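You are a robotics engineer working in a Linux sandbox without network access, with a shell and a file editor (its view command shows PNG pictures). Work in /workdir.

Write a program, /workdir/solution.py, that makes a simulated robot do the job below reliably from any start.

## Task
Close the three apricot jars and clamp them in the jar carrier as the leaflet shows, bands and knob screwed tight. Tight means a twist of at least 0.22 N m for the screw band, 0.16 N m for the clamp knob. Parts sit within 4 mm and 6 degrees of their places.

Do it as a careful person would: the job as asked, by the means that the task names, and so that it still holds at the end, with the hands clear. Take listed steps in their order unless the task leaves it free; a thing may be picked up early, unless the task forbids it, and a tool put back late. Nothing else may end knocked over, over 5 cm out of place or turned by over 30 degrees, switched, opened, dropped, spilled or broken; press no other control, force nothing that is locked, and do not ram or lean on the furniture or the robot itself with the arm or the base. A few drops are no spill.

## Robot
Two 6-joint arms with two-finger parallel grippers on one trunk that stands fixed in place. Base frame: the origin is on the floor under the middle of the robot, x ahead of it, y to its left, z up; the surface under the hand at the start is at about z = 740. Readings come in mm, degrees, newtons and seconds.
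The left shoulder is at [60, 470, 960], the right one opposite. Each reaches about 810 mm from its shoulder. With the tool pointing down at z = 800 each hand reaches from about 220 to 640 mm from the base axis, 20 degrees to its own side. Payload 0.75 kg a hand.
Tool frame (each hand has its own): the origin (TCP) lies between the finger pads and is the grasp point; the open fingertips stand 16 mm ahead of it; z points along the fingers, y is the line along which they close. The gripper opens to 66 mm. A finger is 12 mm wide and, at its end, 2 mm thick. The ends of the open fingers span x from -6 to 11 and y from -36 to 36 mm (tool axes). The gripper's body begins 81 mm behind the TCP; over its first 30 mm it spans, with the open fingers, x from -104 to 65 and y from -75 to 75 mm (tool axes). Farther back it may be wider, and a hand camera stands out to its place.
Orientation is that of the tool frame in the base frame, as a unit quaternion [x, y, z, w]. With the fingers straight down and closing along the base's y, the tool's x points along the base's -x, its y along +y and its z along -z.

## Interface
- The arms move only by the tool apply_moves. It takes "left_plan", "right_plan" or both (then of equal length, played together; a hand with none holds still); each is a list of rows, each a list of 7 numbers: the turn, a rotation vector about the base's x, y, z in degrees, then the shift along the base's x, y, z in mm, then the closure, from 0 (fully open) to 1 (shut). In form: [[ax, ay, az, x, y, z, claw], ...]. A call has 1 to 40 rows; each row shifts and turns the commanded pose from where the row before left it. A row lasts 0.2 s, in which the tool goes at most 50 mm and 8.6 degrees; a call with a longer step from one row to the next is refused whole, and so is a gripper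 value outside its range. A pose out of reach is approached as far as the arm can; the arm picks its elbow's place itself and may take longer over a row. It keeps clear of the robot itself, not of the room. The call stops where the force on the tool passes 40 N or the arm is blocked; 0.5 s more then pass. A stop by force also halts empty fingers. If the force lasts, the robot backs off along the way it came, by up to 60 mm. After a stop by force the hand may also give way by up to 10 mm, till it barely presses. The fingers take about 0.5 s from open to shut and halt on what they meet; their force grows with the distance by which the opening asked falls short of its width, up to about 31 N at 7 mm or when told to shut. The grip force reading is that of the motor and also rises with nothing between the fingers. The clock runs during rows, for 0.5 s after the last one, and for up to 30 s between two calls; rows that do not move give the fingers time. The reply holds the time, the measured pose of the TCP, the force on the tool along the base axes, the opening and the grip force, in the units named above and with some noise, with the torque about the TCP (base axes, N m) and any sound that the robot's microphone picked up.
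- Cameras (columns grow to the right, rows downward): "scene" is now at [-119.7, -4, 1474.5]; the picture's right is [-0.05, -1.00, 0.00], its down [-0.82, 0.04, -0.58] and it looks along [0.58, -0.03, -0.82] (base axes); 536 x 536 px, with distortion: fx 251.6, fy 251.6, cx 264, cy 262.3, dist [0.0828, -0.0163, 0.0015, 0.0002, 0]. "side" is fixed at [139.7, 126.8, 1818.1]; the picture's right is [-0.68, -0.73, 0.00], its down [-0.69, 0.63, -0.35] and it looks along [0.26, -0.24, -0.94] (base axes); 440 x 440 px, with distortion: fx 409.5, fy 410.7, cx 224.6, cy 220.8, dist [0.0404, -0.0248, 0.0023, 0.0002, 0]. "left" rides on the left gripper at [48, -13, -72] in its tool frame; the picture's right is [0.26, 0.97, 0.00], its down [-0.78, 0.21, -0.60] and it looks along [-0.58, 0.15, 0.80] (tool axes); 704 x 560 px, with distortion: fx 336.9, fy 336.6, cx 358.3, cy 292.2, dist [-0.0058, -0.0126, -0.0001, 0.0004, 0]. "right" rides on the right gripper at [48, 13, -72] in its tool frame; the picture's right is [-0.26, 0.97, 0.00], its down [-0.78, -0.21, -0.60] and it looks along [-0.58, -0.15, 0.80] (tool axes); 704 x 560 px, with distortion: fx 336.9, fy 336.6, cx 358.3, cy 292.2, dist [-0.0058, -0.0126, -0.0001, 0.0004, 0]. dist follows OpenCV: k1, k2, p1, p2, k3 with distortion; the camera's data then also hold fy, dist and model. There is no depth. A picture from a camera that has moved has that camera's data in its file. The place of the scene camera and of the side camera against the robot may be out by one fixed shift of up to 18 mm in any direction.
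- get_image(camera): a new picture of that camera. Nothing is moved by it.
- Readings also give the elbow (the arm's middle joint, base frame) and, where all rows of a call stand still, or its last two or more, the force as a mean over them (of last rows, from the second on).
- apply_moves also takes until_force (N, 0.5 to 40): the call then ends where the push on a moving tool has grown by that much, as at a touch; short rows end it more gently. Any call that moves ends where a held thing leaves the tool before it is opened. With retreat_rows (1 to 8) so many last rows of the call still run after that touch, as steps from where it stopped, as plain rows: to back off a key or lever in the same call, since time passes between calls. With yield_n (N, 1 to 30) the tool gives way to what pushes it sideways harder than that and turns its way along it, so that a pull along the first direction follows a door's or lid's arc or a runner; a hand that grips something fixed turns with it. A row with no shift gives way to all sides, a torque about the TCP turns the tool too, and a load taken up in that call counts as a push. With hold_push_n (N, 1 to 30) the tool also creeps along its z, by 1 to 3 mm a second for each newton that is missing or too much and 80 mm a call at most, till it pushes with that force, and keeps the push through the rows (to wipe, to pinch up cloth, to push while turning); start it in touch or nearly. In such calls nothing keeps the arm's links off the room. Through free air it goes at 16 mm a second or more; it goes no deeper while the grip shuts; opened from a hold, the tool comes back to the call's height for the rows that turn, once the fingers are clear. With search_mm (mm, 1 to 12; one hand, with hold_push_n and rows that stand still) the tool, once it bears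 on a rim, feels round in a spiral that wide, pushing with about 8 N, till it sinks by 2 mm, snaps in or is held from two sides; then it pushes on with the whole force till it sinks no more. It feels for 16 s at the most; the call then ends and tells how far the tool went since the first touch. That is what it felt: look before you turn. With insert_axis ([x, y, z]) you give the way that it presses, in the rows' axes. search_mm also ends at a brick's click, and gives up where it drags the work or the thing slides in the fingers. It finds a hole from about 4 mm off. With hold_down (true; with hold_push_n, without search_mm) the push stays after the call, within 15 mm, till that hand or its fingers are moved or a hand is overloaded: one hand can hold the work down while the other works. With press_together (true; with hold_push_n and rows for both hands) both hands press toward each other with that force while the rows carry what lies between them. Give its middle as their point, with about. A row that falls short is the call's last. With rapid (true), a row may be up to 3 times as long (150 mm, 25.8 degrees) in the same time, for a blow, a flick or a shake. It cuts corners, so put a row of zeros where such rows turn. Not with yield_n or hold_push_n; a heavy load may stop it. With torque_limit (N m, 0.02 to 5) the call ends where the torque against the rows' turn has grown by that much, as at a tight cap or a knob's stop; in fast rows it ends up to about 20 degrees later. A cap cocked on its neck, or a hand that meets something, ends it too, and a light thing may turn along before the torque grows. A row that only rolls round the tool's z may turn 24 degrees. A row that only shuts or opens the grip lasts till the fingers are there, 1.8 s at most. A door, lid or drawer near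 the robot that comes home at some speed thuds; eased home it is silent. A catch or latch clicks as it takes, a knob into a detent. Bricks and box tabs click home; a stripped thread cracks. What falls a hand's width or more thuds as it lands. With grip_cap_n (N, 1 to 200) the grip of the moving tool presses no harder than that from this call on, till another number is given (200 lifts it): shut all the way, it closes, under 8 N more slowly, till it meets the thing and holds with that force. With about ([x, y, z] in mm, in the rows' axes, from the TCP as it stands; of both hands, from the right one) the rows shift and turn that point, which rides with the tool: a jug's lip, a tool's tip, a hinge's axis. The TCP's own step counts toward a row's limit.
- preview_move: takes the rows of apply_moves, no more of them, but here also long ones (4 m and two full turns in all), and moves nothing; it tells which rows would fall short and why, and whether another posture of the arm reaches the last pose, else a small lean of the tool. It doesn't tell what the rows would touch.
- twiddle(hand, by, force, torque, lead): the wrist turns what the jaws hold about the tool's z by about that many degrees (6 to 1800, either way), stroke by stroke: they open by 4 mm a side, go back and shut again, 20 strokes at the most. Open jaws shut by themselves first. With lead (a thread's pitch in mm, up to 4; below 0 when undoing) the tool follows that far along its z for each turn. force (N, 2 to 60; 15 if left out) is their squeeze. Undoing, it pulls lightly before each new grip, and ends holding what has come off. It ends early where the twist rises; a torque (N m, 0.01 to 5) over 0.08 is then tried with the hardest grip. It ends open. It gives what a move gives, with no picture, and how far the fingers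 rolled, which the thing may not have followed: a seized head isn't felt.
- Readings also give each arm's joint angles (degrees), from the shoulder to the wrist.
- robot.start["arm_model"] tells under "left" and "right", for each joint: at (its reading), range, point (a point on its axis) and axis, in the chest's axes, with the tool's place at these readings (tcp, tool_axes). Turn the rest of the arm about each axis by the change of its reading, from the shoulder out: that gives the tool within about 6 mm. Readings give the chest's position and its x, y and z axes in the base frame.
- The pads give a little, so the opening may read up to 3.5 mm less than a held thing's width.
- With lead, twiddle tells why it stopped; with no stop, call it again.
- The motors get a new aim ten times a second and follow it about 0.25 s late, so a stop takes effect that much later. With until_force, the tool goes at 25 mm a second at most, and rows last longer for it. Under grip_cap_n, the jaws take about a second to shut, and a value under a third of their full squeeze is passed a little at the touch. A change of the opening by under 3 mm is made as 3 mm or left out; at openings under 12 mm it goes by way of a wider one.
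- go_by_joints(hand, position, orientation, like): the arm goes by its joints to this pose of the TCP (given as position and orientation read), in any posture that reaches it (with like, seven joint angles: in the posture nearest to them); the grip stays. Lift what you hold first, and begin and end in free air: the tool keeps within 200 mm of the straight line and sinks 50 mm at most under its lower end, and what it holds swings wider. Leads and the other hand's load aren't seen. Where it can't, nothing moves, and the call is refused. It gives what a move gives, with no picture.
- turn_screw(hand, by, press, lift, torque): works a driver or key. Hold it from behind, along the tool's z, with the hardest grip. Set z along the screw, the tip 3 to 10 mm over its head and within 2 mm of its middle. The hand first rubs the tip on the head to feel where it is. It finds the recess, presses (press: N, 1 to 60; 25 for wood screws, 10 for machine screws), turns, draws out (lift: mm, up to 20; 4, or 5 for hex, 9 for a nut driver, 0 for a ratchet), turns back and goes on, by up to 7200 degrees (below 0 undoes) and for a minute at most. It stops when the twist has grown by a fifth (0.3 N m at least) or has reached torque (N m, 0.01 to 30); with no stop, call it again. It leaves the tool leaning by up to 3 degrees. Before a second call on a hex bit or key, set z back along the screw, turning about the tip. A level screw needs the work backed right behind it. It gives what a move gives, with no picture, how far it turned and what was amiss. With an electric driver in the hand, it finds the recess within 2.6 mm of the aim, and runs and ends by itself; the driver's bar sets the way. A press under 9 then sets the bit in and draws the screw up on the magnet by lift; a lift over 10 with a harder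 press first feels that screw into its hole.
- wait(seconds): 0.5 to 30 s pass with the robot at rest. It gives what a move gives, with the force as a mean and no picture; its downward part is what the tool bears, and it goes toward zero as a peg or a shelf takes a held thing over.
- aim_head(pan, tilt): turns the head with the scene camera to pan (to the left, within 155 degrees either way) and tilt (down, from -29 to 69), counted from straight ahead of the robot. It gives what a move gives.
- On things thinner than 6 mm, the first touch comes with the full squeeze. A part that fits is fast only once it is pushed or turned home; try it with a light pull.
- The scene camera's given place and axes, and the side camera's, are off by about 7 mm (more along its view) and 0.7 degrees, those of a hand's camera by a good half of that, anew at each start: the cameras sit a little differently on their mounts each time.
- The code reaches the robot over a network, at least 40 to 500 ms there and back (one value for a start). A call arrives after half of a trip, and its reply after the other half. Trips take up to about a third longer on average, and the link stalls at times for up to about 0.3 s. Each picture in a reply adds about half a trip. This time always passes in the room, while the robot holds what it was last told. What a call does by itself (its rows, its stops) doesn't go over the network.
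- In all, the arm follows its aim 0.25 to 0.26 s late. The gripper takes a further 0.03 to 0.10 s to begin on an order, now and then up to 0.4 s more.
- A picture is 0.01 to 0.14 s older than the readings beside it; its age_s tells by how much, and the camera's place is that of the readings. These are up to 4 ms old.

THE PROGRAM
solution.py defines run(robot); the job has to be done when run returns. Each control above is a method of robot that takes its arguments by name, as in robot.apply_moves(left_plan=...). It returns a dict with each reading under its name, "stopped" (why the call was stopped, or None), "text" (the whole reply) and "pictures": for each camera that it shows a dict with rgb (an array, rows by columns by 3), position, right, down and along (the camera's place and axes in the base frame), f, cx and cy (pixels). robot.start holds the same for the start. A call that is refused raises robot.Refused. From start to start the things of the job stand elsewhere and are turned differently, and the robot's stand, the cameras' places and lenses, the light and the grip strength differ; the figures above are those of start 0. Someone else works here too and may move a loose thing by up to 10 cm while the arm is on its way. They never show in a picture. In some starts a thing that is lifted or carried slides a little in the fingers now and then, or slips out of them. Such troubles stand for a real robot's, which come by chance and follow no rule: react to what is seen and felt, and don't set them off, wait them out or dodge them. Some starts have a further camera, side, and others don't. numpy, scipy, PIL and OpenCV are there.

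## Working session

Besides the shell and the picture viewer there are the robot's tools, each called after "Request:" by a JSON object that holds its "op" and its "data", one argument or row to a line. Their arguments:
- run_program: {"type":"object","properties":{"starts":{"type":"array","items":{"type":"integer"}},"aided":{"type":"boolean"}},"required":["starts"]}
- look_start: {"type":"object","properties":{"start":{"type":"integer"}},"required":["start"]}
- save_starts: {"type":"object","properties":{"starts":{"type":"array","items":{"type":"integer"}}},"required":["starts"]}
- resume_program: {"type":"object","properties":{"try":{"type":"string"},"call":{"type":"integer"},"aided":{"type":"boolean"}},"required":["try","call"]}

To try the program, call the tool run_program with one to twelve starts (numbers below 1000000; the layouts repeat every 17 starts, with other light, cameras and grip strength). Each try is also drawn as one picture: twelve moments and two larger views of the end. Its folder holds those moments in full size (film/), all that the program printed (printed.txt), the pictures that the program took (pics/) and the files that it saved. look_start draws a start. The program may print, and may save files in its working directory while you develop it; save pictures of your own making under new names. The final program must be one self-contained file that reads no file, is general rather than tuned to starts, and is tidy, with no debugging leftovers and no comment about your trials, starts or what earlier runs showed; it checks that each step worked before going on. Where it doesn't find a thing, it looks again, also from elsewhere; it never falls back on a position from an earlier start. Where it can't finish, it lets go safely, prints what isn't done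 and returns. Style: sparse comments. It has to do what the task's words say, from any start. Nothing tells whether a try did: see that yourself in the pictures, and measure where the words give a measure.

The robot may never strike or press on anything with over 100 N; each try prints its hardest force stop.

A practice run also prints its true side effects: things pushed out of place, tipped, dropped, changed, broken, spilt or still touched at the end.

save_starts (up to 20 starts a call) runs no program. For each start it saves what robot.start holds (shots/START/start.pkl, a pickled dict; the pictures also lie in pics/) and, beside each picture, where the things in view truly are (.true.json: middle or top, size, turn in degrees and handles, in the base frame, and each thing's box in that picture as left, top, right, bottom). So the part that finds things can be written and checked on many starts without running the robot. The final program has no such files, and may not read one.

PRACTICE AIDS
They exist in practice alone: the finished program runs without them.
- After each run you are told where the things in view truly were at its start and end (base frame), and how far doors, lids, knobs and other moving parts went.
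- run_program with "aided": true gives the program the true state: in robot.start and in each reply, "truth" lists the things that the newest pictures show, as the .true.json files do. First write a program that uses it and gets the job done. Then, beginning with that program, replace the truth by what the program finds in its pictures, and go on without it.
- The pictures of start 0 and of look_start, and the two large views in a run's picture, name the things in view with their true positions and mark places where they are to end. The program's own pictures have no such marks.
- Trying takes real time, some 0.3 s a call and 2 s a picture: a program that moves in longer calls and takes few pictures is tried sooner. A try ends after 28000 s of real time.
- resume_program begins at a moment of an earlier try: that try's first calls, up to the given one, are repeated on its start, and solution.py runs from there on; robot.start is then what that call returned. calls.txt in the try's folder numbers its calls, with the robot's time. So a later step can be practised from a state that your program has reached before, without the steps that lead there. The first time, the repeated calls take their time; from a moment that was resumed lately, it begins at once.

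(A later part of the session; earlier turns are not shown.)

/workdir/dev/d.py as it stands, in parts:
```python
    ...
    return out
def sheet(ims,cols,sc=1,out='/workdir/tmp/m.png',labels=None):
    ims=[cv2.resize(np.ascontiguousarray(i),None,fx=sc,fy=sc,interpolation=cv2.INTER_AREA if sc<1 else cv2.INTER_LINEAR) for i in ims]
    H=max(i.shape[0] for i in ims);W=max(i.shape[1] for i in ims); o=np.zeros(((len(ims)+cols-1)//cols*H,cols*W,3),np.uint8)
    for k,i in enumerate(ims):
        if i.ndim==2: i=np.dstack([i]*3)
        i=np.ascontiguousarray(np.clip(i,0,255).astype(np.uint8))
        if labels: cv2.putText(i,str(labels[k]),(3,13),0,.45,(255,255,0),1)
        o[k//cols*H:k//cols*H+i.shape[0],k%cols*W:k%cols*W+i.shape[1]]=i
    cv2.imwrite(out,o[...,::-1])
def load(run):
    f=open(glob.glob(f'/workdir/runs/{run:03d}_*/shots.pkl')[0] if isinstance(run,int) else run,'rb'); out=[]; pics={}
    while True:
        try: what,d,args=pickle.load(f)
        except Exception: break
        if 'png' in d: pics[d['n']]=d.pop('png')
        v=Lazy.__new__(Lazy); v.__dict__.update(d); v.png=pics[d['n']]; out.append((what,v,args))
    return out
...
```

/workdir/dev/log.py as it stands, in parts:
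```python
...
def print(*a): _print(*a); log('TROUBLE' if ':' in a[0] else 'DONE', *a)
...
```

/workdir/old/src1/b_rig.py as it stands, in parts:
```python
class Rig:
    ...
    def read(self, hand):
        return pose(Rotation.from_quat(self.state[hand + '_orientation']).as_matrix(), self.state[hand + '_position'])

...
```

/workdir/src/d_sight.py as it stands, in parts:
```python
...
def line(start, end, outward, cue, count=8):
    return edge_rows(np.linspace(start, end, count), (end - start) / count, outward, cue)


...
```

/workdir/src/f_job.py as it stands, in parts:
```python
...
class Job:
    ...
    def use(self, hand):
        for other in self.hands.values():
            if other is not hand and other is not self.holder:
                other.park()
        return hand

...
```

Request:
{"op": "run_program", "data": {
  "starts": [68,69,70,71,72,73,74,75,76,77,78,79]
}}

```text
start 68: the program ran to its end; ended at 2048 s after 1094 calls; force stops 0; side effects: none; picture: runs/055_start68/film.png
truly, at the start (base frame, mm): jar carrier middle [488.0, -92.0, 806.0], turned -84.0 degrees; apricot jar middle [564.0, -260.0, 785.0], turned -97.0 degrees; sealing lid middle [640.0, -57.0, 746.0], turned -25.0 degrees; apricot jar middle [448.0, 80.0, 785.0], turned -76.0 degrees; sealing lid middle [265.0, -424.0, 746.0], turned -162.0 degrees; apricot jar middle [380.0, 371.0, 785.0], turned 120.0 degrees; sealing lid middle [738.0, -308.0, 746.0], turned 24.0 degrees; clamp star middle [528.0, 243.0, 748.0], turned 94.0 degrees; screw band middle [475.0, -589.0, 750.0], turned -55.0 degrees; screw band middle [331.0, -330.0, 750.0], turned 1.0 degrees; screw band middle [544.0, -344.0, 750.0], turned -71.0 degrees; clamp knob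 middle [454.0, -345.0, 754.0], turned -42.0 degrees
truly, at the end (base frame, mm): jar carrier middle [304.0, -4.0, 806.0], turned -87.0 degrees; apricot jar middle [275.0, 40.0, 793.0], turned 6.0 degrees; sealing lid middle [281.0, -49.0, 838.0], turned 3.0 degrees; apricot jar middle [281.0, -50.0, 793.0], turned -146.0 degrees; sealing lid middle [356.0, 0.0, 838.0], turned -172.0 degrees; apricot jar middle [355.0, 0.0, 793.0], turned 138.0 degrees; sealing lid middle [274.0, 40.0, 838.0], turned 136.0 degrees; clamp star middle [295.0, 9.0, 856.0], turned 34.0 degrees; screw band middle [275.0, 40.0, 838.0], turned -94.0 degrees; screw band middle [355.0, 0.0, 838.0], turned 150.0 degrees; screw band middle [281.0, -50.0, 838.0], turned 141.0 degrees; clamp knob middle [304.0, -4.0, 879.0], turned 15.0 degrees
setting on jar 1: the carrier is not where it was
The jars are closed and clamped.

start 69: the program ran to its end; ended at 2353 s after 1145 calls; force stops 0; side effects: none; picture: runs/055_start69/film.png
truly, at the start (base frame, mm): jar carrier middle [381.0, 81.0, 806.0], turned 179.0 degrees; apricot jar middle [601.0, 226.0, 785.0], turned 12.0 degrees; sealing lid middle [315.0, -170.0, 746.0], turned -38.0 degrees; apricot jar middle [589.0, 130.0, 785.0], turned 116.0 degrees; sealing lid middle [436.0, -132.0, 746.0], turned 67.0 degrees; apricot jar middle [313.0, 347.0, 785.0], turned -158.0 degrees; sealing lid middle [455.0, -387.0, 746.0], turned -39.0 degrees; clamp star middle [546.0, 546.0, 748.0], turned -45.0 degrees; screw band middle [564.0, 42.0, 750.0], turned 89.0 degrees; screw band middle [582.0, -99.0, 750.0], turned 81.0 degrees; screw band middle [555.0, -250.0, 750.0], turned 28.0 degrees; clamp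 knob middle [689.0, 196.0, 754.0], turned 178.0 degrees
truly, at the end (base frame, mm): jar carrier middle [304.0, 6.0, 806.0], turned 156.0 degrees; apricot jar middle [273.0, 47.0, 793.0], turned -20.0 degrees; sealing lid middle [356.0, 11.0, 838.0], turned -79.0 degrees; apricot jar middle [283.0, -41.0, 793.0], turned 35.0 degrees; sealing lid middle [284.0, -41.0, 838.0], turned 92.0 degrees; apricot jar middle [356.0, 11.0, 793.0], turned -127.0 degrees; sealing lid middle [273.0, 48.0, 838.0], turned 73.0 degrees; clamp star middle [320.0, 8.0, 856.0], turned -84.0 degrees; screw band middle [283.0, -41.0, 838.0], turned 169.0 degrees; screw band middle [273.0, 47.0, 838.0], turned -29.0 degrees; screw band middle [356.0, 11.0, 838.0], turned 173.0 degrees; clamp knob middle [304.0, 6.0, 879.0], turned 155.0 degrees
setting on jar 1: the carrier is not where it was
The jars are closed and clamped.

start 70: the program ran to its end; ended at 2179 s after 1174 calls; force stops 0; side effects: none; picture: runs/055_start70/film.png
truly, at the start (base frame, mm): jar carrier middle [322.0, -8.0, 806.0], turned -107.0 degrees; apricot jar middle [558.0, 253.0, 785.0], turned -51.0 degrees; sealing lid middle [456.0, -439.0, 746.0], turned 53.0 degrees; apricot jar middle [416.0, 312.0, 785.0], turned -140.0 degrees; sealing lid middle [655.0, -175.0, 746.0], turned -157.0 degrees; apricot jar middle [520.0, 368.0, 785.0], turned -161.0 degrees; sealing lid middle [302.0, -317.0, 746.0], turned -44.0 degrees; clamp star middle [592.0, 21.0, 748.0], turned 115.0 degrees; screw band middle [539.0, -178.0, 750.0], turned 121.0 degrees; screw band middle [724.0, -322.0, 750.0], turned 127.0 degrees; screw band middle [457.0, -276.0, 750.0], turned -89.0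 degrees; clamp knob middle [661.0, -418.0, 754.0], turned -81.0 degrees
truly, at the end (base frame, mm): jar carrier middle [297.0, -4.0, 806.0], turned -84.0 degrees; apricot jar middle [275.0, -51.0, 793.0], turned -141.0 degrees; sealing lid middle [265.0, 37.0, 838.0], turned 174.0 degrees; apricot jar middle [348.0, 1.0, 793.0], turned -112.0 degrees; sealing lid middle [275.0, -50.0, 838.0], turned -117.0 degrees; apricot jar middle [266.0, 38.0, 793.0], turned 158.0 degrees; sealing lid middle [348.0, 2.0, 838.0], turned -62.0 degrees; clamp star middle [287.0, 10.0, 856.0], turned 36.0 degrees; screw band middle [266.0, 38.0, 838.0], turned 31.0 degrees; screw band middle [275.0, -51.0, 838.0], turned -17.0 degrees; screw band middle [348.0, 1.0, 838.0], turned 67.0 degrees; clamp knob middle [297.0, -4.0, 879.0], turned -13.0 degrees
setting on jar 1: the carrier is not where it was
setting on lid 1: the lid is not where it was
The jars are closed and clamped.

start 71: the program ran to its end; ended at 2146 s after 1229 calls; force stops 0; side effects: none; picture: runs/055_start71/film.png
truly, at the start (base frame, mm): jar carrier middle [569.0, -83.0, 806.0], turned -79.0 degrees; apricot jar middle [475.0, 392.0, 785.0], turned -178.0 degrees; sealing lid middle [412.0, -369.0, 746.0], turned -148.0 degrees; apricot jar middle [459.0, 229.0, 785.0], turned -84.0 degrees; sealing lid middle [311.0, -141.0, 746.0], turned 60.0 degrees; apricot jar middle [295.0, -38.0, 785.0], turned -41.0 degrees; sealing lid middle [569.0, -285.0, 746.0], turned 6.0 degrees; clamp star middle [610.0, 176.0, 748.0], turned -87.0 degrees; screw band middle [683.0, -356.0, 750.0], turned 54.0 degrees; screw band middle [398.0, -6.0, 750.0], turned 162.0 degrees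; screw band middle [595.0, -430.0, 750.0], turned -95.0 degrees; clamp knob middle [560.0, -224.0, 754.0], turned 177.0 degrees
truly, at the end (base frame, mm): jar carrier middle [298.0, -5.0, 806.0], turned -85.0 degrees; apricot jar middle [351.0, -1.0, 793.0], turned -164.0 degrees; sealing lid middle [351.0, -2.0, 838.0], turned -160.0 degrees; apricot jar middle [277.0, -52.0, 793.0], turned -168.0 degrees; sealing lid middle [268.0, 36.0, 838.0], turned 142.0 degrees; apricot jar middle [269.0, 36.0, 793.0], turned 24.0 degrees; sealing lid middle [277.0, -52.0, 838.0], turned 50.0 degrees; clamp star middle [314.0, -4.0, 856.0], turned -84.0 degrees; screw band middle [277.0, -52.0, 838.0], turned -76.0 degrees; screw band middle [351.0, -1.0, 838.0], turned -74.0 degrees; screw band middle [269.0, 36.0, 838.0], turned -172.0 degrees; clamp knob middle [298.0, -5.0, 879.0], turned -173.0 degrees
setting on jar 1: the carrier is not where it was
setting on lid 2: the lid is not where it was
tightening the knob: the right hand does not get to its place
The jars are closed and clamped.

start 72: the program ran to its end; ended at 2317 s after 1084 calls; force stops 0; side effects: none; picture: runs/055_start72/film.png
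truly, at the start (base frame, mm): jar carrier middle [517.0, -49.0, 806.0], turned -90.0 degrees; apricot jar middle [354.0, 79.0, 785.0], turned 174.0 degrees; sealing lid middle [539.0, -216.0, 746.0], turned -152.0 degrees; apricot jar middle [397.0, 437.0, 785.0], turned -177.0 degrees; sealing lid middle [266.0, -298.0, 746.0], turned -37.0 degrees; apricot jar middle [389.0, 290.0, 785.0], turned 22.0 degrees; sealing lid middle [628.0, -343.0, 746.0], turned 10.0 degrees; clamp star middle [602.0, 182.0, 748.0], turned -118.0 degrees; screw band middle [363.0, -265.0, 750.0], turned 88.0 degrees; screw band middle [334.0, -4.0, 750.0], turned -178.0 degrees; screw band middle [443.0, -279.0, 750.0], turned -67.0 degrees; clamp knob middle [552.0, -417.0, 754.0], turned -14.0 degrees
truly, at the end (base frame, mm): jar carrier middle [300.0, -2.0, 806.0], turned -84.0 degrees; apricot jar middle [279.0, -49.0, 793.0], turned 113.0 degrees; sealing lid middle [269.0, 40.0, 838.0], turned -53.0 degrees; apricot jar middle [352.0, 2.0, 793.0], turned -166.0 degrees; sealing lid middle [352.0, 1.0, 838.0], turned -74.0 degrees; apricot jar middle [270.0, 40.0, 793.0], turned -3.0 degrees; sealing lid middle [279.0, -49.0, 838.0], turned 62.0 degrees; clamp star middle [293.0, -17.0, 856.0], turned 154.0 degrees; screw band middle [270.0, 40.0, 838.0], turned -18.0 degrees; screw band middle [352.0, 2.0, 838.0], turned -67.0 degrees; screw band middle [279.0, -49.0, 838.0], turned 132.0 degrees; clamp knob middle [300.0, -2.0, 879.0], turned 55.0 degrees
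setting on jar 1: the carrier is not where it was
The jars are closed and clamped.

start 73: the program ran to its end; ended at 2213 s after 1148 calls; force stops 0; side effects: none; picture: runs/055_start73/film.png
truly, at the start (base frame, mm): jar carrier middle [577.0, 112.0, 806.0], turned 66.0 degrees; apricot jar middle [337.0, 467.0, 785.0], turned -132.0 degrees; sealing lid middle [450.0, -72.0, 746.0], turned -22.0 degrees; apricot jar middle [367.0, 336.0, 785.0], turned 13.0 degrees; sealing lid middle [393.0, 185.0, 746.0], turned 74.0 degrees; apricot jar middle [283.0, 122.0, 785.0], turned 30.0 degrees; sealing lid middle [515.0, -341.0, 746.0], turned -110.0 degrees; clamp star middle [607.0, 500.0, 748.0], turned -122.0 degrees; screw band middle [609.0, -270.0, 750.0], turned 3.0 degrees; screw band middle [437.0, -222.0, 750.0], turned 125.0 degrees; screw band middle [287.0, -252.0, 750.0], turned -164.0 degrees; clamp knob middle [608.0, -58.0, 754.0], turned -127.0 degrees
truly, at the end (base frame, mm): jar carrier middle [297.0, -5.0, 806.0], turned 33.0 degrees; apricot jar middle [349.0, -4.0, 793.0], turned -131.0 degrees; sealing lid middle [274.0, -51.0, 838.0], turned 15.0 degrees; apricot jar middle [270.0, 39.0, 793.0], turned -20.0 degrees; sealing lid middle [350.0, -3.0, 838.0], turned 118.0 degrees; apricot jar middle [274.0, -51.0, 793.0], turned -33.0 degrees; sealing lid middle [271.0, 40.0, 838.0], turned -4.0 degrees; clamp star middle [291.0, -19.0, 856.0], turned 153.0 degrees; screw band middle [274.0, -51.0, 838.0], turned -134.0 degrees; screw band middle [270.0, 39.0, 838.0], turned 18.0 degrees; screw band middle [349.0, -4.0, 838.0], turned -29.0 degrees; clamp knob middle [297.0, -5.0, 879.0], turned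 -88.0 degrees
setting on jar 1: the carrier is not where it was
The jars are closed and clamped.

start 74: the program ran to its end; ended at 1825 s after 1065 calls; force stops 0; side effects: none; picture: runs/055_start74/film.png
truly, at the start (base frame, mm): jar carrier middle [561.0, 22.0, 806.0], turned 5.0 degrees; apricot jar middle [366.0, -20.0, 785.0], turned 44.0 degrees; sealing lid middle [458.0, -175.0, 746.0], turned -53.0 degrees; apricot jar middle [322.0, 296.0, 785.0], turned -109.0 degrees; sealing lid middle [601.0, -405.0, 746.0], turned 179.0 degrees; apricot jar middle [323.0, 117.0, 785.0], turned 144.0 degrees; sealing lid middle [500.0, -383.0, 746.0], turned -14.0 degrees; clamp star middle [563.0, 255.0, 748.0], turned 174.0 degrees; screw band middle [455.0, -299.0, 750.0], turned 158.0 degrees; screw band middle [574.0, -333.0, 750.0], turned -1.0 degrees; screw band middle [697.0, -122.0, 750.0], turned -162.0 degrees; clamp knob middle [548.0, -189.0, 754.0], turned 81.0 degrees
truly, at the end (base frame, mm): jar carrier middle [299.0, -1.0, 806.0], turned 33.0 degrees; apricot jar middle [351.0, 2.0, 793.0], turned -9.0 degrees; sealing lid middle [270.0, 42.0, 838.0], turned 30.0 degrees; apricot jar middle [270.0, 42.0, 793.0], turned -135.0 degrees; sealing lid middle [277.0, -47.0, 838.0], turned -93.0 degrees; apricot jar middle [276.0, -47.0, 793.0], turned 74.0 degrees; sealing lid middle [351.0, 1.0, 838.0], turned -22.0 degrees; clamp star middle [292.0, -15.0, 856.0], turned 154.0 degrees; screw band middle [351.0, 2.0, 838.0], turned -50.0 degrees; screw band middle [270.0, 42.0, 838.0], turned -75.0 degrees; screw band middle [276.0, -47.0, 838.0], turned 50.0 degrees; clamp knob middle [299.0, -1.0, 879.0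], turned 129.0 degrees
setting on jar 1: the carrier is not where it was
The jars are closed and clamped.

start 75: the program ran to its end; ended at 2019 s after 1158 calls; force stops 0; side effects: none; picture: runs/055_start75/film.png
truly, at the start (base frame, mm): jar carrier middle [373.0, 73.0, 806.0], turned -170.0 degrees; apricot jar middle [584.0, -99.0, 785.0], turned 145.0 degrees; sealing lid middle [364.0, -316.0, 746.0], turned -46.0 degrees; apricot jar middle [520.0, 427.0, 785.0], turned -141.0 degrees; sealing lid middle [505.0, -258.0, 746.0], turned 54.0 degrees; apricot jar middle [401.0, 225.0, 785.0], turned 77.0 degrees; sealing lid middle [523.0, -477.0, 746.0], turned -85.0 degrees; clamp star middle [650.0, 139.0, 748.0], turned -177.0 degrees; screw band middle [389.0, -96.0, 750.0], turned 171.0 degrees; screw band middle [636.0, -243.0, 750.0], turned 153.0 degrees; screw band middle [529.0, -386.0, 750.0], turned 160.0 degrees; clamp knob middle [315.0, -166.0, 754.0], turned 117.0 degrees
truly, at the end (base frame, mm): jar carrier middle [303.0, -5.0, 806.0], turned 152.0 degrees; apricot jar middle [278.0, -51.0, 793.0], turned 174.0 degrees; sealing lid middle [355.0, -2.0, 838.0], turned -72.0 degrees; apricot jar middle [275.0, 40.0, 793.0], turned 168.0 degrees; sealing lid middle [279.0, -50.0, 838.0], turned 91.0 degrees; apricot jar middle [355.0, -3.0, 793.0], turned 113.0 degrees; sealing lid middle [276.0, 40.0, 838.0], turned 39.0 degrees; clamp star middle [296.0, -18.0, 856.0], turned 153.0 degrees; screw band middle [275.0, 40.0, 838.0], turned 61.0 degrees; screw band middle [278.0, -51.0, 838.0], turned 9.0 degrees; screw band middle [355.0, -3.0, 838.0], turned -50.0 degrees; clamp knob middle [303.0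, -5.0, 879.0], turned 82.0 degrees
setting on jar 1: the carrier is not where it was
The jars are closed and clamped.

start 76: the program ran to its end; ended at 2283 s after 1223 calls; force stops 0; side effects: none; picture: runs/055_start76/film.png
truly, at the start (base frame, mm): jar carrier middle [593.0, 33.0, 806.0], turned -142.0 degrees; apricot jar middle [314.0, 398.0, 785.0], turned -154.0 degrees; sealing lid middle [428.0, -4.0, 746.0], turned 1.0 degrees; apricot jar middle [489.0, 201.0, 785.0], turned -90.0 degrees; sealing lid middle [414.0, 86.0, 746.0], turned 103.0 degrees; apricot jar middle [422.0, 407.0, 785.0], turned 135.0 degrees; sealing lid middle [400.0, -127.0, 746.0], turned 38.0 degrees; clamp star middle [641.0, 268.0, 748.0], turned -180.0 degrees; screw band middle [611.0, -371.0, 750.0], turned 139.0 degrees; screw band middle [503.0, -281.0, 750.0], turned 162.0 degrees; screw band middle [587.0, -274.0, 750.0], turned -175.0 degrees; clamp knob middle [415.0, -269.0, 754.0], turned -139.0 degrees
truly, at the end (base frame, mm): jar carrier middle [300.0, -3.0, 806.0], turned 154.0 degrees; apricot jar middle [352.0, 1.0, 793.0], turned -135.0 degrees; sealing lid middle [352.0, 0.0, 838.0], turned -45.0 degrees; apricot jar middle [278.0, -49.0, 793.0], turned -174.0 degrees; sealing lid middle [272.0, 41.0, 838.0], turned 95.0 degrees; apricot jar middle [272.0, 41.0, 793.0], turned 90.0 degrees; sealing lid middle [278.0, -49.0, 838.0], turned 58.0 degrees; clamp star middle [294.0, -18.0, 856.0], turned 154.0 degrees; screw band middle [272.0, 41.0, 838.0], turned 68.0 degrees; screw band middle [352.0, 1.0, 838.0], turned -48.0 degrees; screw band middle [278.0, -49.0, 838.0], turned 31.0 degrees; clamp knob middle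 [300.0, -3.0, 879.0], turned -97.0 degrees
setting up the carrier: the carrier is not where it was
setting on jar 1: the carrier is not where it was
The jars are closed and clamped.

start 77: the program ran to its end; ended at 2226 s after 1217 calls; force stops 0; side effects: none; picture: runs/055_start77/film.png
truly, at the start (base frame, mm): jar carrier middle [411.0, -68.0, 806.0], turned -27.0 degrees; apricot jar middle [353.0, 124.0, 785.0], turned -165.0 degrees; sealing lid middle [350.0, -298.0, 746.0], turned 171.0 degrees; apricot jar middle [479.0, 254.0, 785.0], turned -126.0 degrees; sealing lid middle [607.0, -121.0, 746.0], turned -73.0 degrees; apricot jar middle [636.0, 367.0, 785.0], turned -74.0 degrees; sealing lid middle [693.0, -230.0, 746.0], turned -155.0 degrees; clamp star middle [662.0, 127.0, 748.0], turned 89.0 degrees; screw band middle [623.0, -334.0, 750.0], turned -109.0 degrees; screw band middle [515.0, -360.0, 750.0], turned -29.0 degrees; screw band middle [626.0, -455.0, 750.0], turned 89.0 degrees; clamp knob middle [506.0, -228.0, 754.0], turned -112.0 degrees
truly, at the end (base frame, mm): jar carrier middle [296.0, -3.0, 806.0], turned 39.0 degrees; apricot jar middle [346.0, 5.0, 793.0], turned -106.0 degrees; sealing lid middle [347.0, 5.0, 838.0], turned 150.0 degrees; apricot jar middle [262.0, 37.0, 793.0], turned -154.0 degrees; sealing lid middle [263.0, 38.0, 838.0], turned 20.0 degrees; apricot jar middle [277.0, -51.0, 793.0], turned -176.0 degrees; sealing lid middle [278.0, -51.0, 838.0], turned -107.0 degrees; clamp star middle [285.0, 10.0, 856.0], turned 39.0 degrees; screw band middle [277.0, -51.0, 838.0], turned 122.0 degrees; screw band middle [346.0, 5.0, 838.0], turned 141.0 degrees; screw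 band middle [262.0, 37.0, 838.0], turned 30.0 degrees; clamp knob middle [296.0, -3.0, 879.0], turned -66.0 degrees
setting on jar 1: the carrier is not where it was
The jars are closed and clamped.

start 78: the program ran to its end; ended at 2295 s after 1228 calls; force stops 0; side effects: none; picture: runs/055_start78/film.png
truly, at the start (base frame, mm): jar carrier middle [477.0, -185.0, 806.0], turned 27.0 degrees; apricot jar middle [433.0, 23.0, 785.0], turned 83.0 degrees; sealing lid middle [284.0, -346.0, 746.0], turned -36.0 degrees; apricot jar middle [493.0, 243.0, 785.0], turned 31.0 degrees; sealing lid middle [605.0, -565.0, 746.0], turned -82.0 degrees; apricot jar middle [398.0, 130.0, 785.0], turned 137.0 degrees; sealing lid middle [701.0, -181.0, 746.0], turned 22.0 degrees; clamp star middle [569.0, 77.0, 748.0], turned -89.0 degrees; screw band middle [559.0, -421.0, 750.0], turned -8.0 degrees; screw band middle [296.0, -480.0, 750.0], turned -124.0 degrees; screw band middle [679.0, -380.0, 750.0], turned 179.0 degrees; clamp knob middle [726.0, -284.0, 754.0], turned 99.0 degrees
truly, at the end (base frame, mm): jar carrier middle [298.0, -5.0, 806.0], turned 35.0 degrees; apricot jar middle [350.0, -2.0, 793.0], turned 138.0 degrees; sealing lid middle [350.0, -2.0, 838.0], turned -61.0 degrees; apricot jar middle [276.0, -52.0, 793.0], turned 37.0 degrees; sealing lid middle [269.0, 38.0, 838.0], turned 51.0 degrees; apricot jar middle [269.0, 37.0, 793.0], turned 129.0 degrees; sealing lid middle [276.0, -52.0, 838.0], turned 62.0 degrees; clamp star middle [313.0, -4.0, 856.0], turned -85.0 degrees; screw band middle [269.0, 37.0, 838.0], turned -71.0 degrees; screw band middle [350.0, -2.0, 838.0], turned 45.0 degrees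; screw band middle [276.0, -52.0, 838.0], turned 50.0 degrees; clamp knob middle [298.0, -5.0, 879.0], turned 156.0 degrees
setting on jar 1: the carrier is not where it was
setting on jar 3: the left arm was stopped in row 8 (left hand): the held thing left the tool
The jars are closed and clamped.

start 79: the program ran to its end; ended at 2339 s after 1283 calls; force stops 0; side effects: none; picture: runs/055_start79/film.png
truly, at the start (base frame, mm): jar carrier middle [370.0, -37.0, 806.0], turned -1.0 degrees; apricot jar middle [310.0, 117.0, 785.0], turned -105.0 degrees; sealing lid middle [572.0, -172.0, 746.0], turned 144.0 degrees; apricot jar middle [451.0, 306.0, 785.0], turned 177.0 degrees; sealing lid middle [454.0, -594.0, 746.0], turned -112.0 degrees; apricot jar middle [656.0, -72.0, 785.0], turned 136.0 degrees; sealing lid middle [651.0, -184.0, 746.0], turned 66.0 degrees; clamp star middle [579.0, 113.0, 748.0], turned -152.0 degrees; screw band middle [497.0, -261.0, 750.0], turned 29.0 degrees; screw band middle [599.0, -347.0, 750.0], turned -89.0 degrees; screw band middle [670.0, -268.0, 750.0], turned -15.0 degrees; clamp knob middle [486.0, -493.0, 754.0], turned -31.0 degrees
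truly, at the end (base frame, mm): jar carrier middle [297.0, -10.0, 806.0], turned 30.0 degrees; apricot jar middle [350.0, -11.0, 793.0], turned -50.0 degrees; sealing lid middle [270.0, 34.0, 838.0], turned -125.0 degrees; apricot jar middle [271.0, 34.0, 793.0], turned 142.0 degrees; sealing lid middle [350.0, -10.0, 838.0], turned -94.0 degrees; apricot jar middle [273.0, -55.0, 793.0], turned 163.0 degrees; sealing lid middle [273.0, -55.0, 838.0], turned 100.0 degrees; clamp star middle [290.0, -25.0, 856.0], turned 152.0 degrees; screw band middle [350.0, -11.0, 838.0], turned -179.0 degrees; screw band middle [271.0, 34.0, 838.0], turned -163.0 degrees; screw band middle [273.0, -55.0, 838.0], turned -157.0 degrees; clamp knob middle [297.0, -10.0, 879.0], turned 41.0 degrees
setting on jar 1: the carrier is not where it was
The jars are closed and clamped.
```

```bash
cd /workdir; for r in runs/055_*; do echo "${r:9}: $(grep -h 'dragged\|found' $r/out.txt | tail -n +3 | head -2 | cut -d' ' -f3- | cut -c1-70 | tr '\n' '|')"; echo "   $(grep -h ' pull \|skipped' $r/out.txt | cut -d' ' -f4- | sed 's/^[89]//' | tr '\n' ';')"; done; grep -h "TROUBLE\|unsettled" runs/055_start71/out.txt | tail -4
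```

```text
start68: dragged [225. -50. 740.] [227.9 -52.3 860.7] [ 3.   7.5 -9.9]|found [226.1 -52.4] -5 [[85.5 85.5 33.7]]|
   stroke;98.4 8.1;98.4 4.0;98.4 6.9;98.5 -0.7;98.6 -3.4;98.2 -2.2;99.8 -2.9;00.1 -3.2;00.3 -4.0;00.8 -3.2;01.1 -2.3;02.5 -3.4;03.8 -3.3;96.7 7.8;96.7 4.2;96.7 1.8;96.8 -1.6;96.8 -1.6;96.8 -4.2;96.7 -5.9;96.4 -7.0;96.4 -7.2;96.8 -9.6;96.8 -10.4;
start69: dragged [215. -25. 740.] [218.3 -27.4 860.4] [ 7.4 15.3 -1.6]|found [219.  -27.6] -7 [[78.7 78.6 35.3]]|
   95.0 2.1;95.0 -0.2;95.0 -1.9;95.0 -3.3;94.5 -4.1;94.5 -5.5;94.4 -7.3;94.4 -7.9;94.4 -9.3;94.4 -10.7;
start70: dragged [240.  70. 740.] [246.9  65.6 861.5] [ -5.  -21.1   0.3]|found [247.9  61.9] -8 [[83.5 83.4 37.5]]|
   96.6 3.4;96.6 3.1;96.6 -0.3;96.6 -4.0;96.7 -0.6;96.7 -2.9;96.8 -5.7;96.6 -6.0;96.2 -7.4;96.2 -9.4;96.4 -11.4;
start71: dragged [215. -25. 740.] [222.5 -20.7 859.2] [  8.1 -18.9  -5.9]|found [223.8 -21.5] 1 [[85.6 36.6 33.8]]|
   95.4 5.1;95.4 4.8;95.4 0.5;95.4 -3.0;95.6 -4.0;95.6 -2.7;95.5 -5.7;95.4 -5.0;95.5 -6.8;95.9 -9.0;95.9 -9.5;95.6 -10.4;
start72: dragged [215. -25. 740.] [217.4 -26.7 859.9] [ 7.1 15.1 -5.9]|found [218.8 -26. ] -1 [[85.3 38.1 33. ]]|
   94.7 2.8;94.7 1.6;94.7 0.7;94.8 -2.4;94.8 -3.0;94.5 -6.3;94.4 -6.1;94.3 -8.6;94.3 -8.6;94.3 -8.4;94.2 -10.4;
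start73: dragged [240.  70. 740.] [246.2  66.5 860.6] [ -5.1 -22.1  -2.1]|found [246.7  63.9] -5 [[85.7 85.3 37.1]]|
   93.7 5.0;93.7 5.9;93.7 3.3;93.8 -2.3;93.8 -4.0;93.7 -5.3;93.6 -4.4;93.6 -6.6;93.6 -7.6;93.8 -10.0;93.8 -10.0;93.8 -9.5;93.8 -12.6;
start74: dragged [212.  20. 740.] [213.2  23.1 858.8] [  6.3 -15.6  -7.9]|found [213.7  22.7] 5 [[79.4 79.4 34.9]]|
   94.6 5.6;94.5 1.4;94.7 1.5;94.8 -1.3;94.8 -3.2;94.8 -3.5;94.8 -6.3;94.6 -6.8;94.6 -5.4;94.7 -6.8;94.7 -10.2;
start75: dragged [205.   0. 740.] [207.4  -1.5 861.4] [ 5.1 13.1 -4.7]|found [207.2  -4.1] -4 [[76.5 76.  37. ]]|
   stroke;96.8 9.9;96.9 5.8;96.9 2.5;96.9 -0.8;96.9 -2.1;96.9 -3.1;96.9 -2.2;97.2 -3.5;97.6 -3.3;99.0 -2.7;99.6 -3.1;01.5 -2.2;01.5 -3.7;02.4 -3.1;96.3 5.4;96.3 1.0;96.3 -1.1;96.3 -1.9;96.4 -4.2;96.4 -4.3;96.3 -7.0;96.3 -6.0;96.8 -8.9;96.8 -9.1;96.7 -10.1;
start76: found [305.5  -2.5] 46 [[77.1 76.6 38.5]]|dragged [215. -25. 740.] [220.4 -22.4 860.8] [  7.  -16.8  -6.1]|
   99.7 5.9;99.7 3.9;99.5 1.8;99.5 1.3;98.8 -2.7;98.8 -3.0;98.9 -2.4;01.9 -2.3;02.0 -1.1;03.7 -1.7;03.9 -2.2;04.1 -3.6;05.5 -3.7;97.0 2.0;97.0 1.1;97.0 -0.6;97.1 -3.5;97.1 -3.1;97.1 -4.9;96.9 -6.8;96.9 -6.4;97.1 -9.0;97.2 -10.8;
start77: dragged [205.   0. 740.] [210.6   2.1 859.2] [  7.5 -17.1  -6.8]|found [247.4 -63.4] 3 [[85.  85.  33.2]]|
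   stroke;96.2 10.9;96.2 8.2;96.2 1.4;96.2 2.6;96.3 -2.0;96.3 -1.4;96.7 -2.8;96.8 -2.7;98.0 -2.7;98.3 -2.7;98.5 -3.3;99.9 -3.5;00.2 -2.8;00.4 -2.5;03.0 -4.7;95.4 9.2;95.4 6.4;95.5 3.1;95.6 -1.1;95.6 -0.9;95.7 -0.3;95.4 -2.7;95.6 -5.5;95.6 -7.5;95.7 -7.1;96.0 -10.1;
start78: dragged [215. -25. 740.] [218.1 -25.7 857.3] [ 6.1 15.5 -7.4]|found [219.4 -27. ] 1 [[84.1 36.3 32.3]]|
   94.0 1.8;94.0 -2.3;94.0 -3.0;94.0 -2.3;94.0 -4.3;93.9 -4.4;93.8 -7.9;94.1 -8.4;94.2 -10.1;
start79: found [306.9  -0.5] -29 [[76.7 41.7 38.1]]|dragged [215. -25. 740.] [219.4 -23.8 862.5] [  7.9 -17.5  -5.4]|
   stroke;97.5 3.6;97.5 2.4;97.7 0.8;97.7 -1.7;97.3 -3.0;97.3 -4.2;97.8 -3.3;97.9 -3.0;99.4 -3.2;00.9 -2.8;01.0 -2.7;02.4 -2.9;02.5 -2.4;02.6 -3.4;97.8 8.0;97.8 6.3;97.8 3.7;97.7 1.4;97.7 0.0;97.8 0.3;98.0 -1.9;98.6 -1.0;00.2 -1.8;00.3 -2.4;01.1 -2.3;02.2 -2.0;03.1 -3.6;96.3 5.5;96.3 3.1;96.3 0.7;96.4 -2.0;96.6 -4.0;96.5 -4.8;96.3 -5.5;96.2 -7.9;96.3 -8.1;96.4 -7.4;96.4 -10.3;
430 #78 TROUBLE setting on jar 1: the carrier is not where it was
814 #137 TROUBLE setting on lid 2: the lid is not where it was
1016 #176 unsettled r set_on [-1.1 -1.6 -3.2 -0.4  0.2  0. ] sag [ 0.  -0.2  0.2 -0.  -0.5  0.1]
1893 #235 TROUBLE tightening the knob: the right hand does not get to its place
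```

```bash
cd /workdir; cat > dev/sd.py <<'E'
import pickle,glob,numpy as np
np.set_printoptions(precision=2, suppress=True, linewidth=220, sign=' ')
def sends(r):
    out=[]
    with open(f'/workdir/runs/{r}/sends.pkl','rb') as f:
        while True:
            try: out.append(pickle.load(f))
            except EOFError: return out
def show(S,t0,t1):
    for d in S:
        if t0<=d['t1']<=t1: print('%.0f %s %-14s'%(d['t1'],d['side'][0],'/'.join(d['names'][-2:])[-14:]),'mv',(d['a1']-d['a0'])[:5],'lead',(d['c1']-d['a1'])[:5],'sag',d['sag'][:5].round(1),'F',d['F'].round())
E
python - <<'E'
exec(open('dev/sd.py').read())
S=sends('055_start71'); show(S,1866,1894); print([d['a1'] for d in S if d['t1']<1894][-1])
E
```

```text
1867 r stroke/roll    mv [-0.03  0.   -0.01  0.06 -0.  ] lead [ 0.08 -1.57 -0.02 -0.12 -0.51] sag [ 0.  -0.3  0.4 -0.  -0.5] F [ 3.  4.  2.]
1868 r stroke/roll    mv [-0.01  0.06 -0.1   0.03  0.11] lead [ 0.09 -1.62  0.08 -0.16 -0.63] sag [ 0.  -0.3  0.4 -0.  -0.5] F [ -6. -11.  -1.]
1869 r stroke/roll    mv [-0.03 -0.02  0.03  0.07 -0.04] lead [ 0.11 -1.61  0.05 -0.22 -0.58] sag [ 0.  -0.3  0.4 -0.  -0.5] F [ 2.  4.  1.]
1870 r stroke/roll    mv [ 0.02 -0.1   0.21 -0.08 -0.22] lead [ 0.09 -1.5  -0.16 -0.14 -0.37] sag [ 0.  -0.3  0.4 -0.  -0.5] F [  6.  11.   6.]
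1872 r stroke/roll    mv [ 0.02  0.01 -0.03 -0.02  0.05] lead [ 0.07 -1.51 -0.13 -0.12 -0.42] sag [ 0.  -0.3  0.4 -0.  -0.5] F [-4. -8. -0.]
1873 r stroke/roll    mv [ 0.02  0.05 -0.08 -0.06  0.09] lead [ 0.05 -1.55 -0.04 -0.06 -0.52] sag [ 0.  -0.3  0.4 -0.  -0.5] F [ -5. -10.  -1.]
1874 r stroke/roll    mv [-0.05 -0.    0.01  0.1  -0.02] lead [ 0.1  -1.55 -0.05 -0.16 -0.5 ] sag [ 0.  -0.3  0.4 -0.  -0.5] F [ 2.  3.  1.]
1875 r stroke/roll    mv [ 0.   -0.02  0.03 -0.01 -0.04] lead [ 0.09 -1.53 -0.08 -0.15 -0.46] sag [ 0.  -0.3  0.4 -0.  -0.5] F [ 2.  2.  1.]
1876 r ighten/release mv [-0.02  0.   -0.01  0.04 -0.  ] lead [ 0.06 -1.54 -0.06 -0.07 -0.45] sag [ 0.  -0.3  0.4 -0.  -0.5] F [ 1.  4.  2.]
1878 r release/grip   mv [ 0.01  0.   -0.13  0.01  0.38] lead [ 0.05 -1.55  0.06 -0.08 -0.83] sag [ 0.  -0.3  0.4 -0.  -0.5] F [-5. -8. -2.]
1884 r tighten/roll   mv [-0.03 -0.28  2.15  0.07 -2.55] lead [ 0.06 -1.26 -2.22 -0.1   2.1 ] sag [ 0.  -0.3  0.4 -0.  -0.5] F [ 5.  9. -3.]
1885 r settle/move    mv [ 0.11 -1.05  0.02 -0.29 -0.34] lead [ 0.19 -1.65 -1.5  -0.21  1.37] sag [ 0.  -0.3  0.4 -0.  -0.5] F [ 7. 14. -2.]
1887 r settle/nudge   mv [ 0.04  0.43  0.65 -0.   -0.36] lead [ 0.16  0.19 -2.54 -0.04  2.13] sag [ 0.   0.1 -0.  -0.  -0.1] F [ -6. -11.  -0.]
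1888 r settle/nudge   mv [-0.    0.05 -0.19  0.06  0.26] lead [ 0.04  0.23 -2.53 -0.1   2.06] sag [ 0.   0.2 -0.2 -0.   0.1] F [ -6. -11.  -1.]
1890 r settle/nudge   mv [-0.01  0.03 -0.02 -0.11 -0.17] lead [ 0.05  0.28 -2.72 -0.17  2.43] sag [ 0.   0.3 -0.4 -0.   0.3] F [ -4. -10.  -0.]
1892 r settle/nudge   mv [ 0.02  0.25 -0.3   0.04  0.4 ] lead [ 0.03  0.1  -2.61  0.16  2.24] sag [ 0.   0.4 -0.6 -0.   0.5] F [ -5. -11.  -0.]
1893 r settle/nudge   mv [-0.03  0.23 -0.3   0.01  0.33] lead [ 0.06 -0.12 -2.52 -0.03  2.11] sag [ 0.   0.4 -0.8 -0.   0.7] F [ -5. -10.  -2.]
[  63.22   37.5    66.79   -0.45   74.82 -134.71]
```

```bash
cd /workdir; python - <<'E'
exec(open('dev/sd.py').read())
import collections
C=collections.defaultdict(list)
for r in range(68,80):
    S=sends('055_start%d'%r); last={}
    for d in S:
        l=d['c1']-d['a1']; l0=d['c0']-d['a0']
        n='/'.join(d['names'][-2:])
        if d['stopped']: continue
        C[n].append((l[4],l[4]-l0[4]))
for n,v in sorted(C.items(),key=lambda x:-len(x[1])):
    v=np.array(v)
    if len(v)>20: print('%-28s'%n,len(v),'lead5 q',np.quantile(v[:,0],[0,.02,.25,.5,.75,.98,1]),'jumps>.6:',(np.abs(v[:,1])>.6).sum())
E
```

```text
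settle/nudge                 1757 lead5 q [-1.34 -0.72 -0.26 -0.03  0.22  1.9   2.89] jumps>.6: 187
travel/move                  1609 lead5 q [-1.31 -0.72 -0.26  0.    0.25  0.81  1.55] jumps>.6: 312
lower/nudge                  1441 lead5 q [-1.35 -0.93 -0.42 -0.19  0.03  0.45  0.78] jumps>.6: 125
release/grip                 623 lead5 q [-0.89 -0.67 -0.22 -0.06  0.12  0.54  1.6 ] jumps>.6: 5
stroke/roll                  528 lead5 q [-0.86 -0.6  -0.1   0.08  0.25  1.16  2.11] jumps>.6: 21
rise/move                    509 lead5 q [-1.   -0.58 -0.05  0.16  0.39  0.87  2.38] jumps>.6: 76
seize/move                   492 lead5 q [-1.19 -0.84 -0.44 -0.26 -0.08  0.37  0.75] jumps>.6: 39
inspect/grip                 460 lead5 q [-1.13 -0.66 -0.15 -0.02  0.16  0.74  1.06] jumps>.6: 7
calibrate/move               349 lead5 q [-0.82 -0.64 -0.25 -0.1   0.14  0.62  0.99] jumps>.6: 66
tighten/grip                 276 lead5 q [-0.63 -0.54 -0.14  0.05  0.19  0.74  2.68] jumps>.6: 7
tighten/release              276 lead5 q [-0.78 -0.55 -0.15  0.01  0.12  0.71  1.42] jumps>.6: 3
offer/move                   264 lead5 q [-1.25 -0.99 -0.38 -0.17  0.05  0.48  0.89] jumps>.6: 46
grab/grip                    249 lead5 q [-0.77 -0.61 -0.14  0.01  0.22  0.71  1.1 ] jumps>.6: 6
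grab/move                    249 lead5 q [-1.13 -0.87 -0.43 -0.25 -0.06  0.35  0.57] jumps>.6: 34
seize/grip                   246 lead5 q [-0.74 -0.5  -0.27 -0.13  0.04  0.45  0.54] jumps>.6: 5
tighten/roll                 228 lead5 q [-0.97 -0.54 -0.18  0.02  0.17  1.11  2.19] jumps>.6: 18
set_on/start_thread          217 lead5 q [-0.19  0.    0.35  0.63  0.88  1.26  1.58] jumps>.6: 1
put_on/release               132 lead5 q [-0.8  -0.72 -0.21 -0.06  0.11  0.4   0.48] jumps>.6: 20
leave/release                113 lead5 q [-0.87 -0.69 -0.33 -0.2  -0.06  0.13  0.52] jumps>.6: 18
touch_down/move              101 lead5 q [-1.18 -0.92 -0.49 -0.35 -0.17  0.13  0.28] jumps>.6: 2
hold_jar/grip                98 lead5 q [-0.61 -0.57 -0.23 -0.08  0.08  0.84  1.54] jumps>.6: 0
hold_jar/move                98 lead5 q [-0.44 -0.32 -0.17 -0.04  0.09  0.25  0.33] jumps>.6: 19
survey/grip                  84 lead5 q [-0.4  -0.33 -0.12 -0.02  0.05  0.17  0.23] jumps>.6: 0
settle/move                  68 lead5 q [-0.79 -0.74 -0.4  -0.18  0.05  1.82  2.15] jumps>.6: 12
let_go/release               53 lead5 q [-0.71 -0.42 -0.24 -0.07  0.02  0.51  1.86] jumps>.6: 7
tighten/hold_jar             49 lead5 q [-0.37 -0.36 -0.24 -0.19 -0.12 -0.02  0.03] jumps>.6: 0
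free_jar/release             49 lead5 q [-0.37 -0.34 -0.23 -0.16 -0.14 -0.01  0.02] jumps>.6: 0
free_jar/move                49 lead5 q [-0.49 -0.46 -0.27 -0.12  0.14  0.36  0.47] jumps>.6: 2
carry_carrier/move           25 lead5 q [-0.46 -0.39 -0.12  0.03  0.11  0.4   0.41] jumps>.6: 1
<lambda>/move                24 lead5 q [-1.14 -0.94 -0.54 -0.34 -0.09  0.04  0.05] jumps>.6: 2
turn_carrier/move            23 lead5 q [-0.54 -0.52 -0.3  -0.13  0.02  0.22  0.25] jumps>.6: 3
```

```bash
cd /workdir; python - <<'E'
exec(open('dev/sd.py').read())
import matplotlib; matplotlib.use('Agg'); import matplotlib.pyplot as plt
fig,ax=plt.subplots(4,1,figsize=(18,12))
for a,(r,side,t0,t1) in zip(ax,[(71,'right',750,1300),(71,'right',1300,2100),(68,'left',400,1200),(69,'right',1400,2350)]):
    S=[d for d in sends('055_start%d'%r) if d['side']==side and t0<d['t1']<t1]
    L=np.array([d['c1']-d['a1'] for d in S]); k=np.arange(len(S))
    a.plot(k,L[:,4],'.-',label='J5'); a.plot(k,L[:,2]+.47,'.-',label='J3+.47'); a.plot(k,L[:,0],'.-',lw=.5,ms=2,label='J1');a.plot(k,L[:,3],'.-',lw=.5,ms=2,label='J4')
    p=None
    for i,d in enumerate(S):
        n=d['names'][-2]
        if n!=p: a.text(i,-2.9,n[:7],rotation=90,fontsize=6)
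        p=n
        if d['stopped']: a.axvline(i,c='r',lw=.5)
        if i and np.abs(S[i-1]['c1']-d['c0']).max()>1e-6: a.axvline(i-.5,c='k',lw=.7)
    a.set_ylim(-3,3); a.grid(axis='y')
ax[0].legend(); plt.tight_layout(); plt.savefig('tmp/m.png',dpi=85)
E
```

```text
Traceback (most recent call last):
  File "<stdin>", line 2, in <module>
ModuleNotFoundError: No module named 'matplotlib'
```

View /workdir/tmp/m.png

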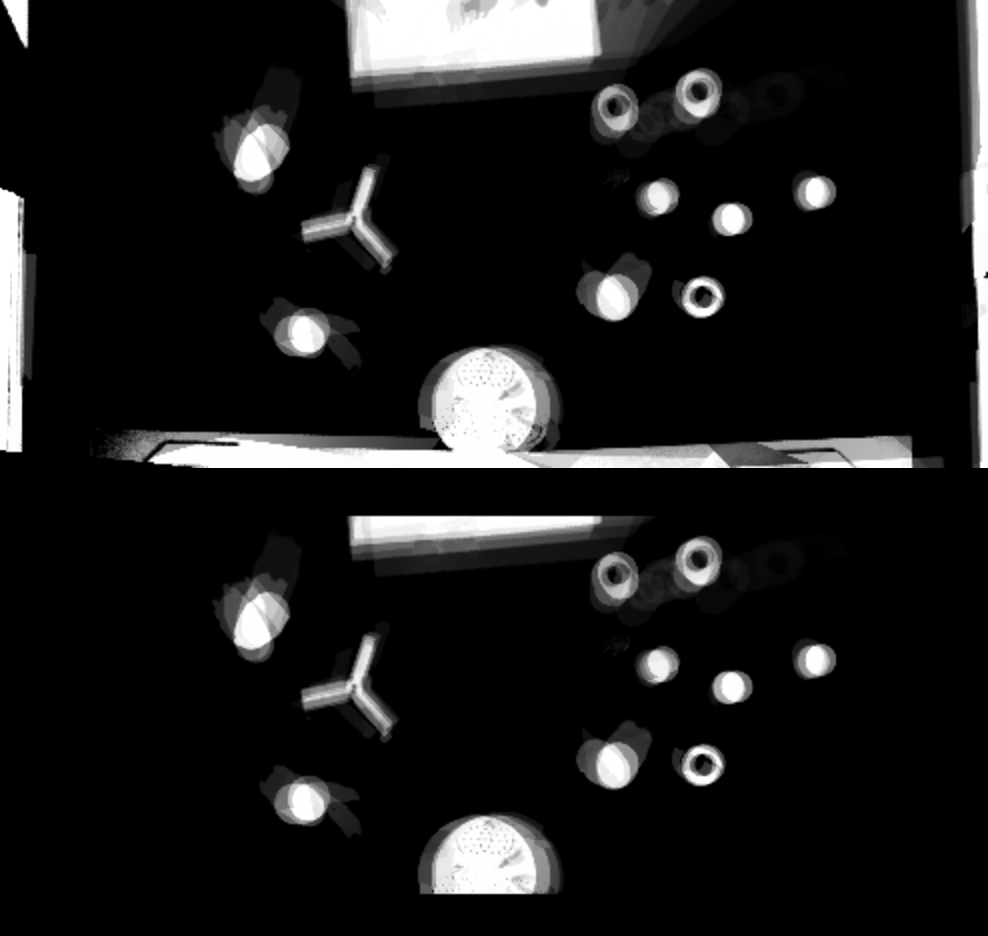

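```bash
cd /workdir; cat >> dev/sd.py <<'E'
def plot(specs):
    import cv2
    H=300; W=1700; im=np.full((H*len(specs),W,3),255,np.uint8)
    for j,(r,side,t0,t1) in enumerate(specs):
        S=[d for d in sends(r) if d['side']==side and t0<d['t1']<t1]
        L=np.array([d['c1']-d['a1'] for d in S]); dx=(W-20)/len(S); y=lambda v:int(H*j+110-v*40)
        for v in (-2,-1,0,1,2): cv2.line(im,(0,y(v)),(W,y(v)),(200,200,200),1)
        p=None; col=0
        for i,d in enumerate(S):
            x=int(10+i*dx); n=d['names'][-2]
            if n!=p:
                t=np.full((12,70,3),255,np.uint8); cv2.putText(t,n[:9],(0,9),0,.35,(0,0,0),1); t=np.rot90(t)
                im[H*j+225:H*j+295,max(x-6,0):max(x-6,0)+12]=np.minimum(im[H*j+225:H*j+295,max(x-6,0):max(x-6,0)+12],t[:,:im[H*j+225:H*j+295,max(x-6,0):max(x-6,0)+12].shape[1]])
            p=n
            if d['stopped']: cv2.line(im,(x,H*j),(x,H*j+220),(0,0,255),1)
            if i and np.abs(S[i-1]['c1']-d['c0']).max()>1e-6: cv2.line(im,(x-2,H*j),(x-2,H*j+220),(0,0,0),1)
        for v,c in ((L[:,4],(255,0,0)),(L[:,2]+.47,(0,140,255)),(L[:,0],(0,160,0))):
            pts=np.array([(int(10+i*dx),y(a)) for i,a in enumerate(v)]); cv2.polylines(im,[pts],False,c,1,cv2.LINE_AA)
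            for q in pts: cv2.circle(im,tuple(map(int,q)),2,c,-1)
    cv2.imwrite('/workdir/tmp/m.png',im)
E
python - <<'E'
exec(open('dev/sd.py').read())
plot([('055_start71','right',850,1200),('055_start71','right',1450,1950),('055_start68','left',550,1000),('055_start69','right',1700,2350)])
E
```

```text
(no output)
```

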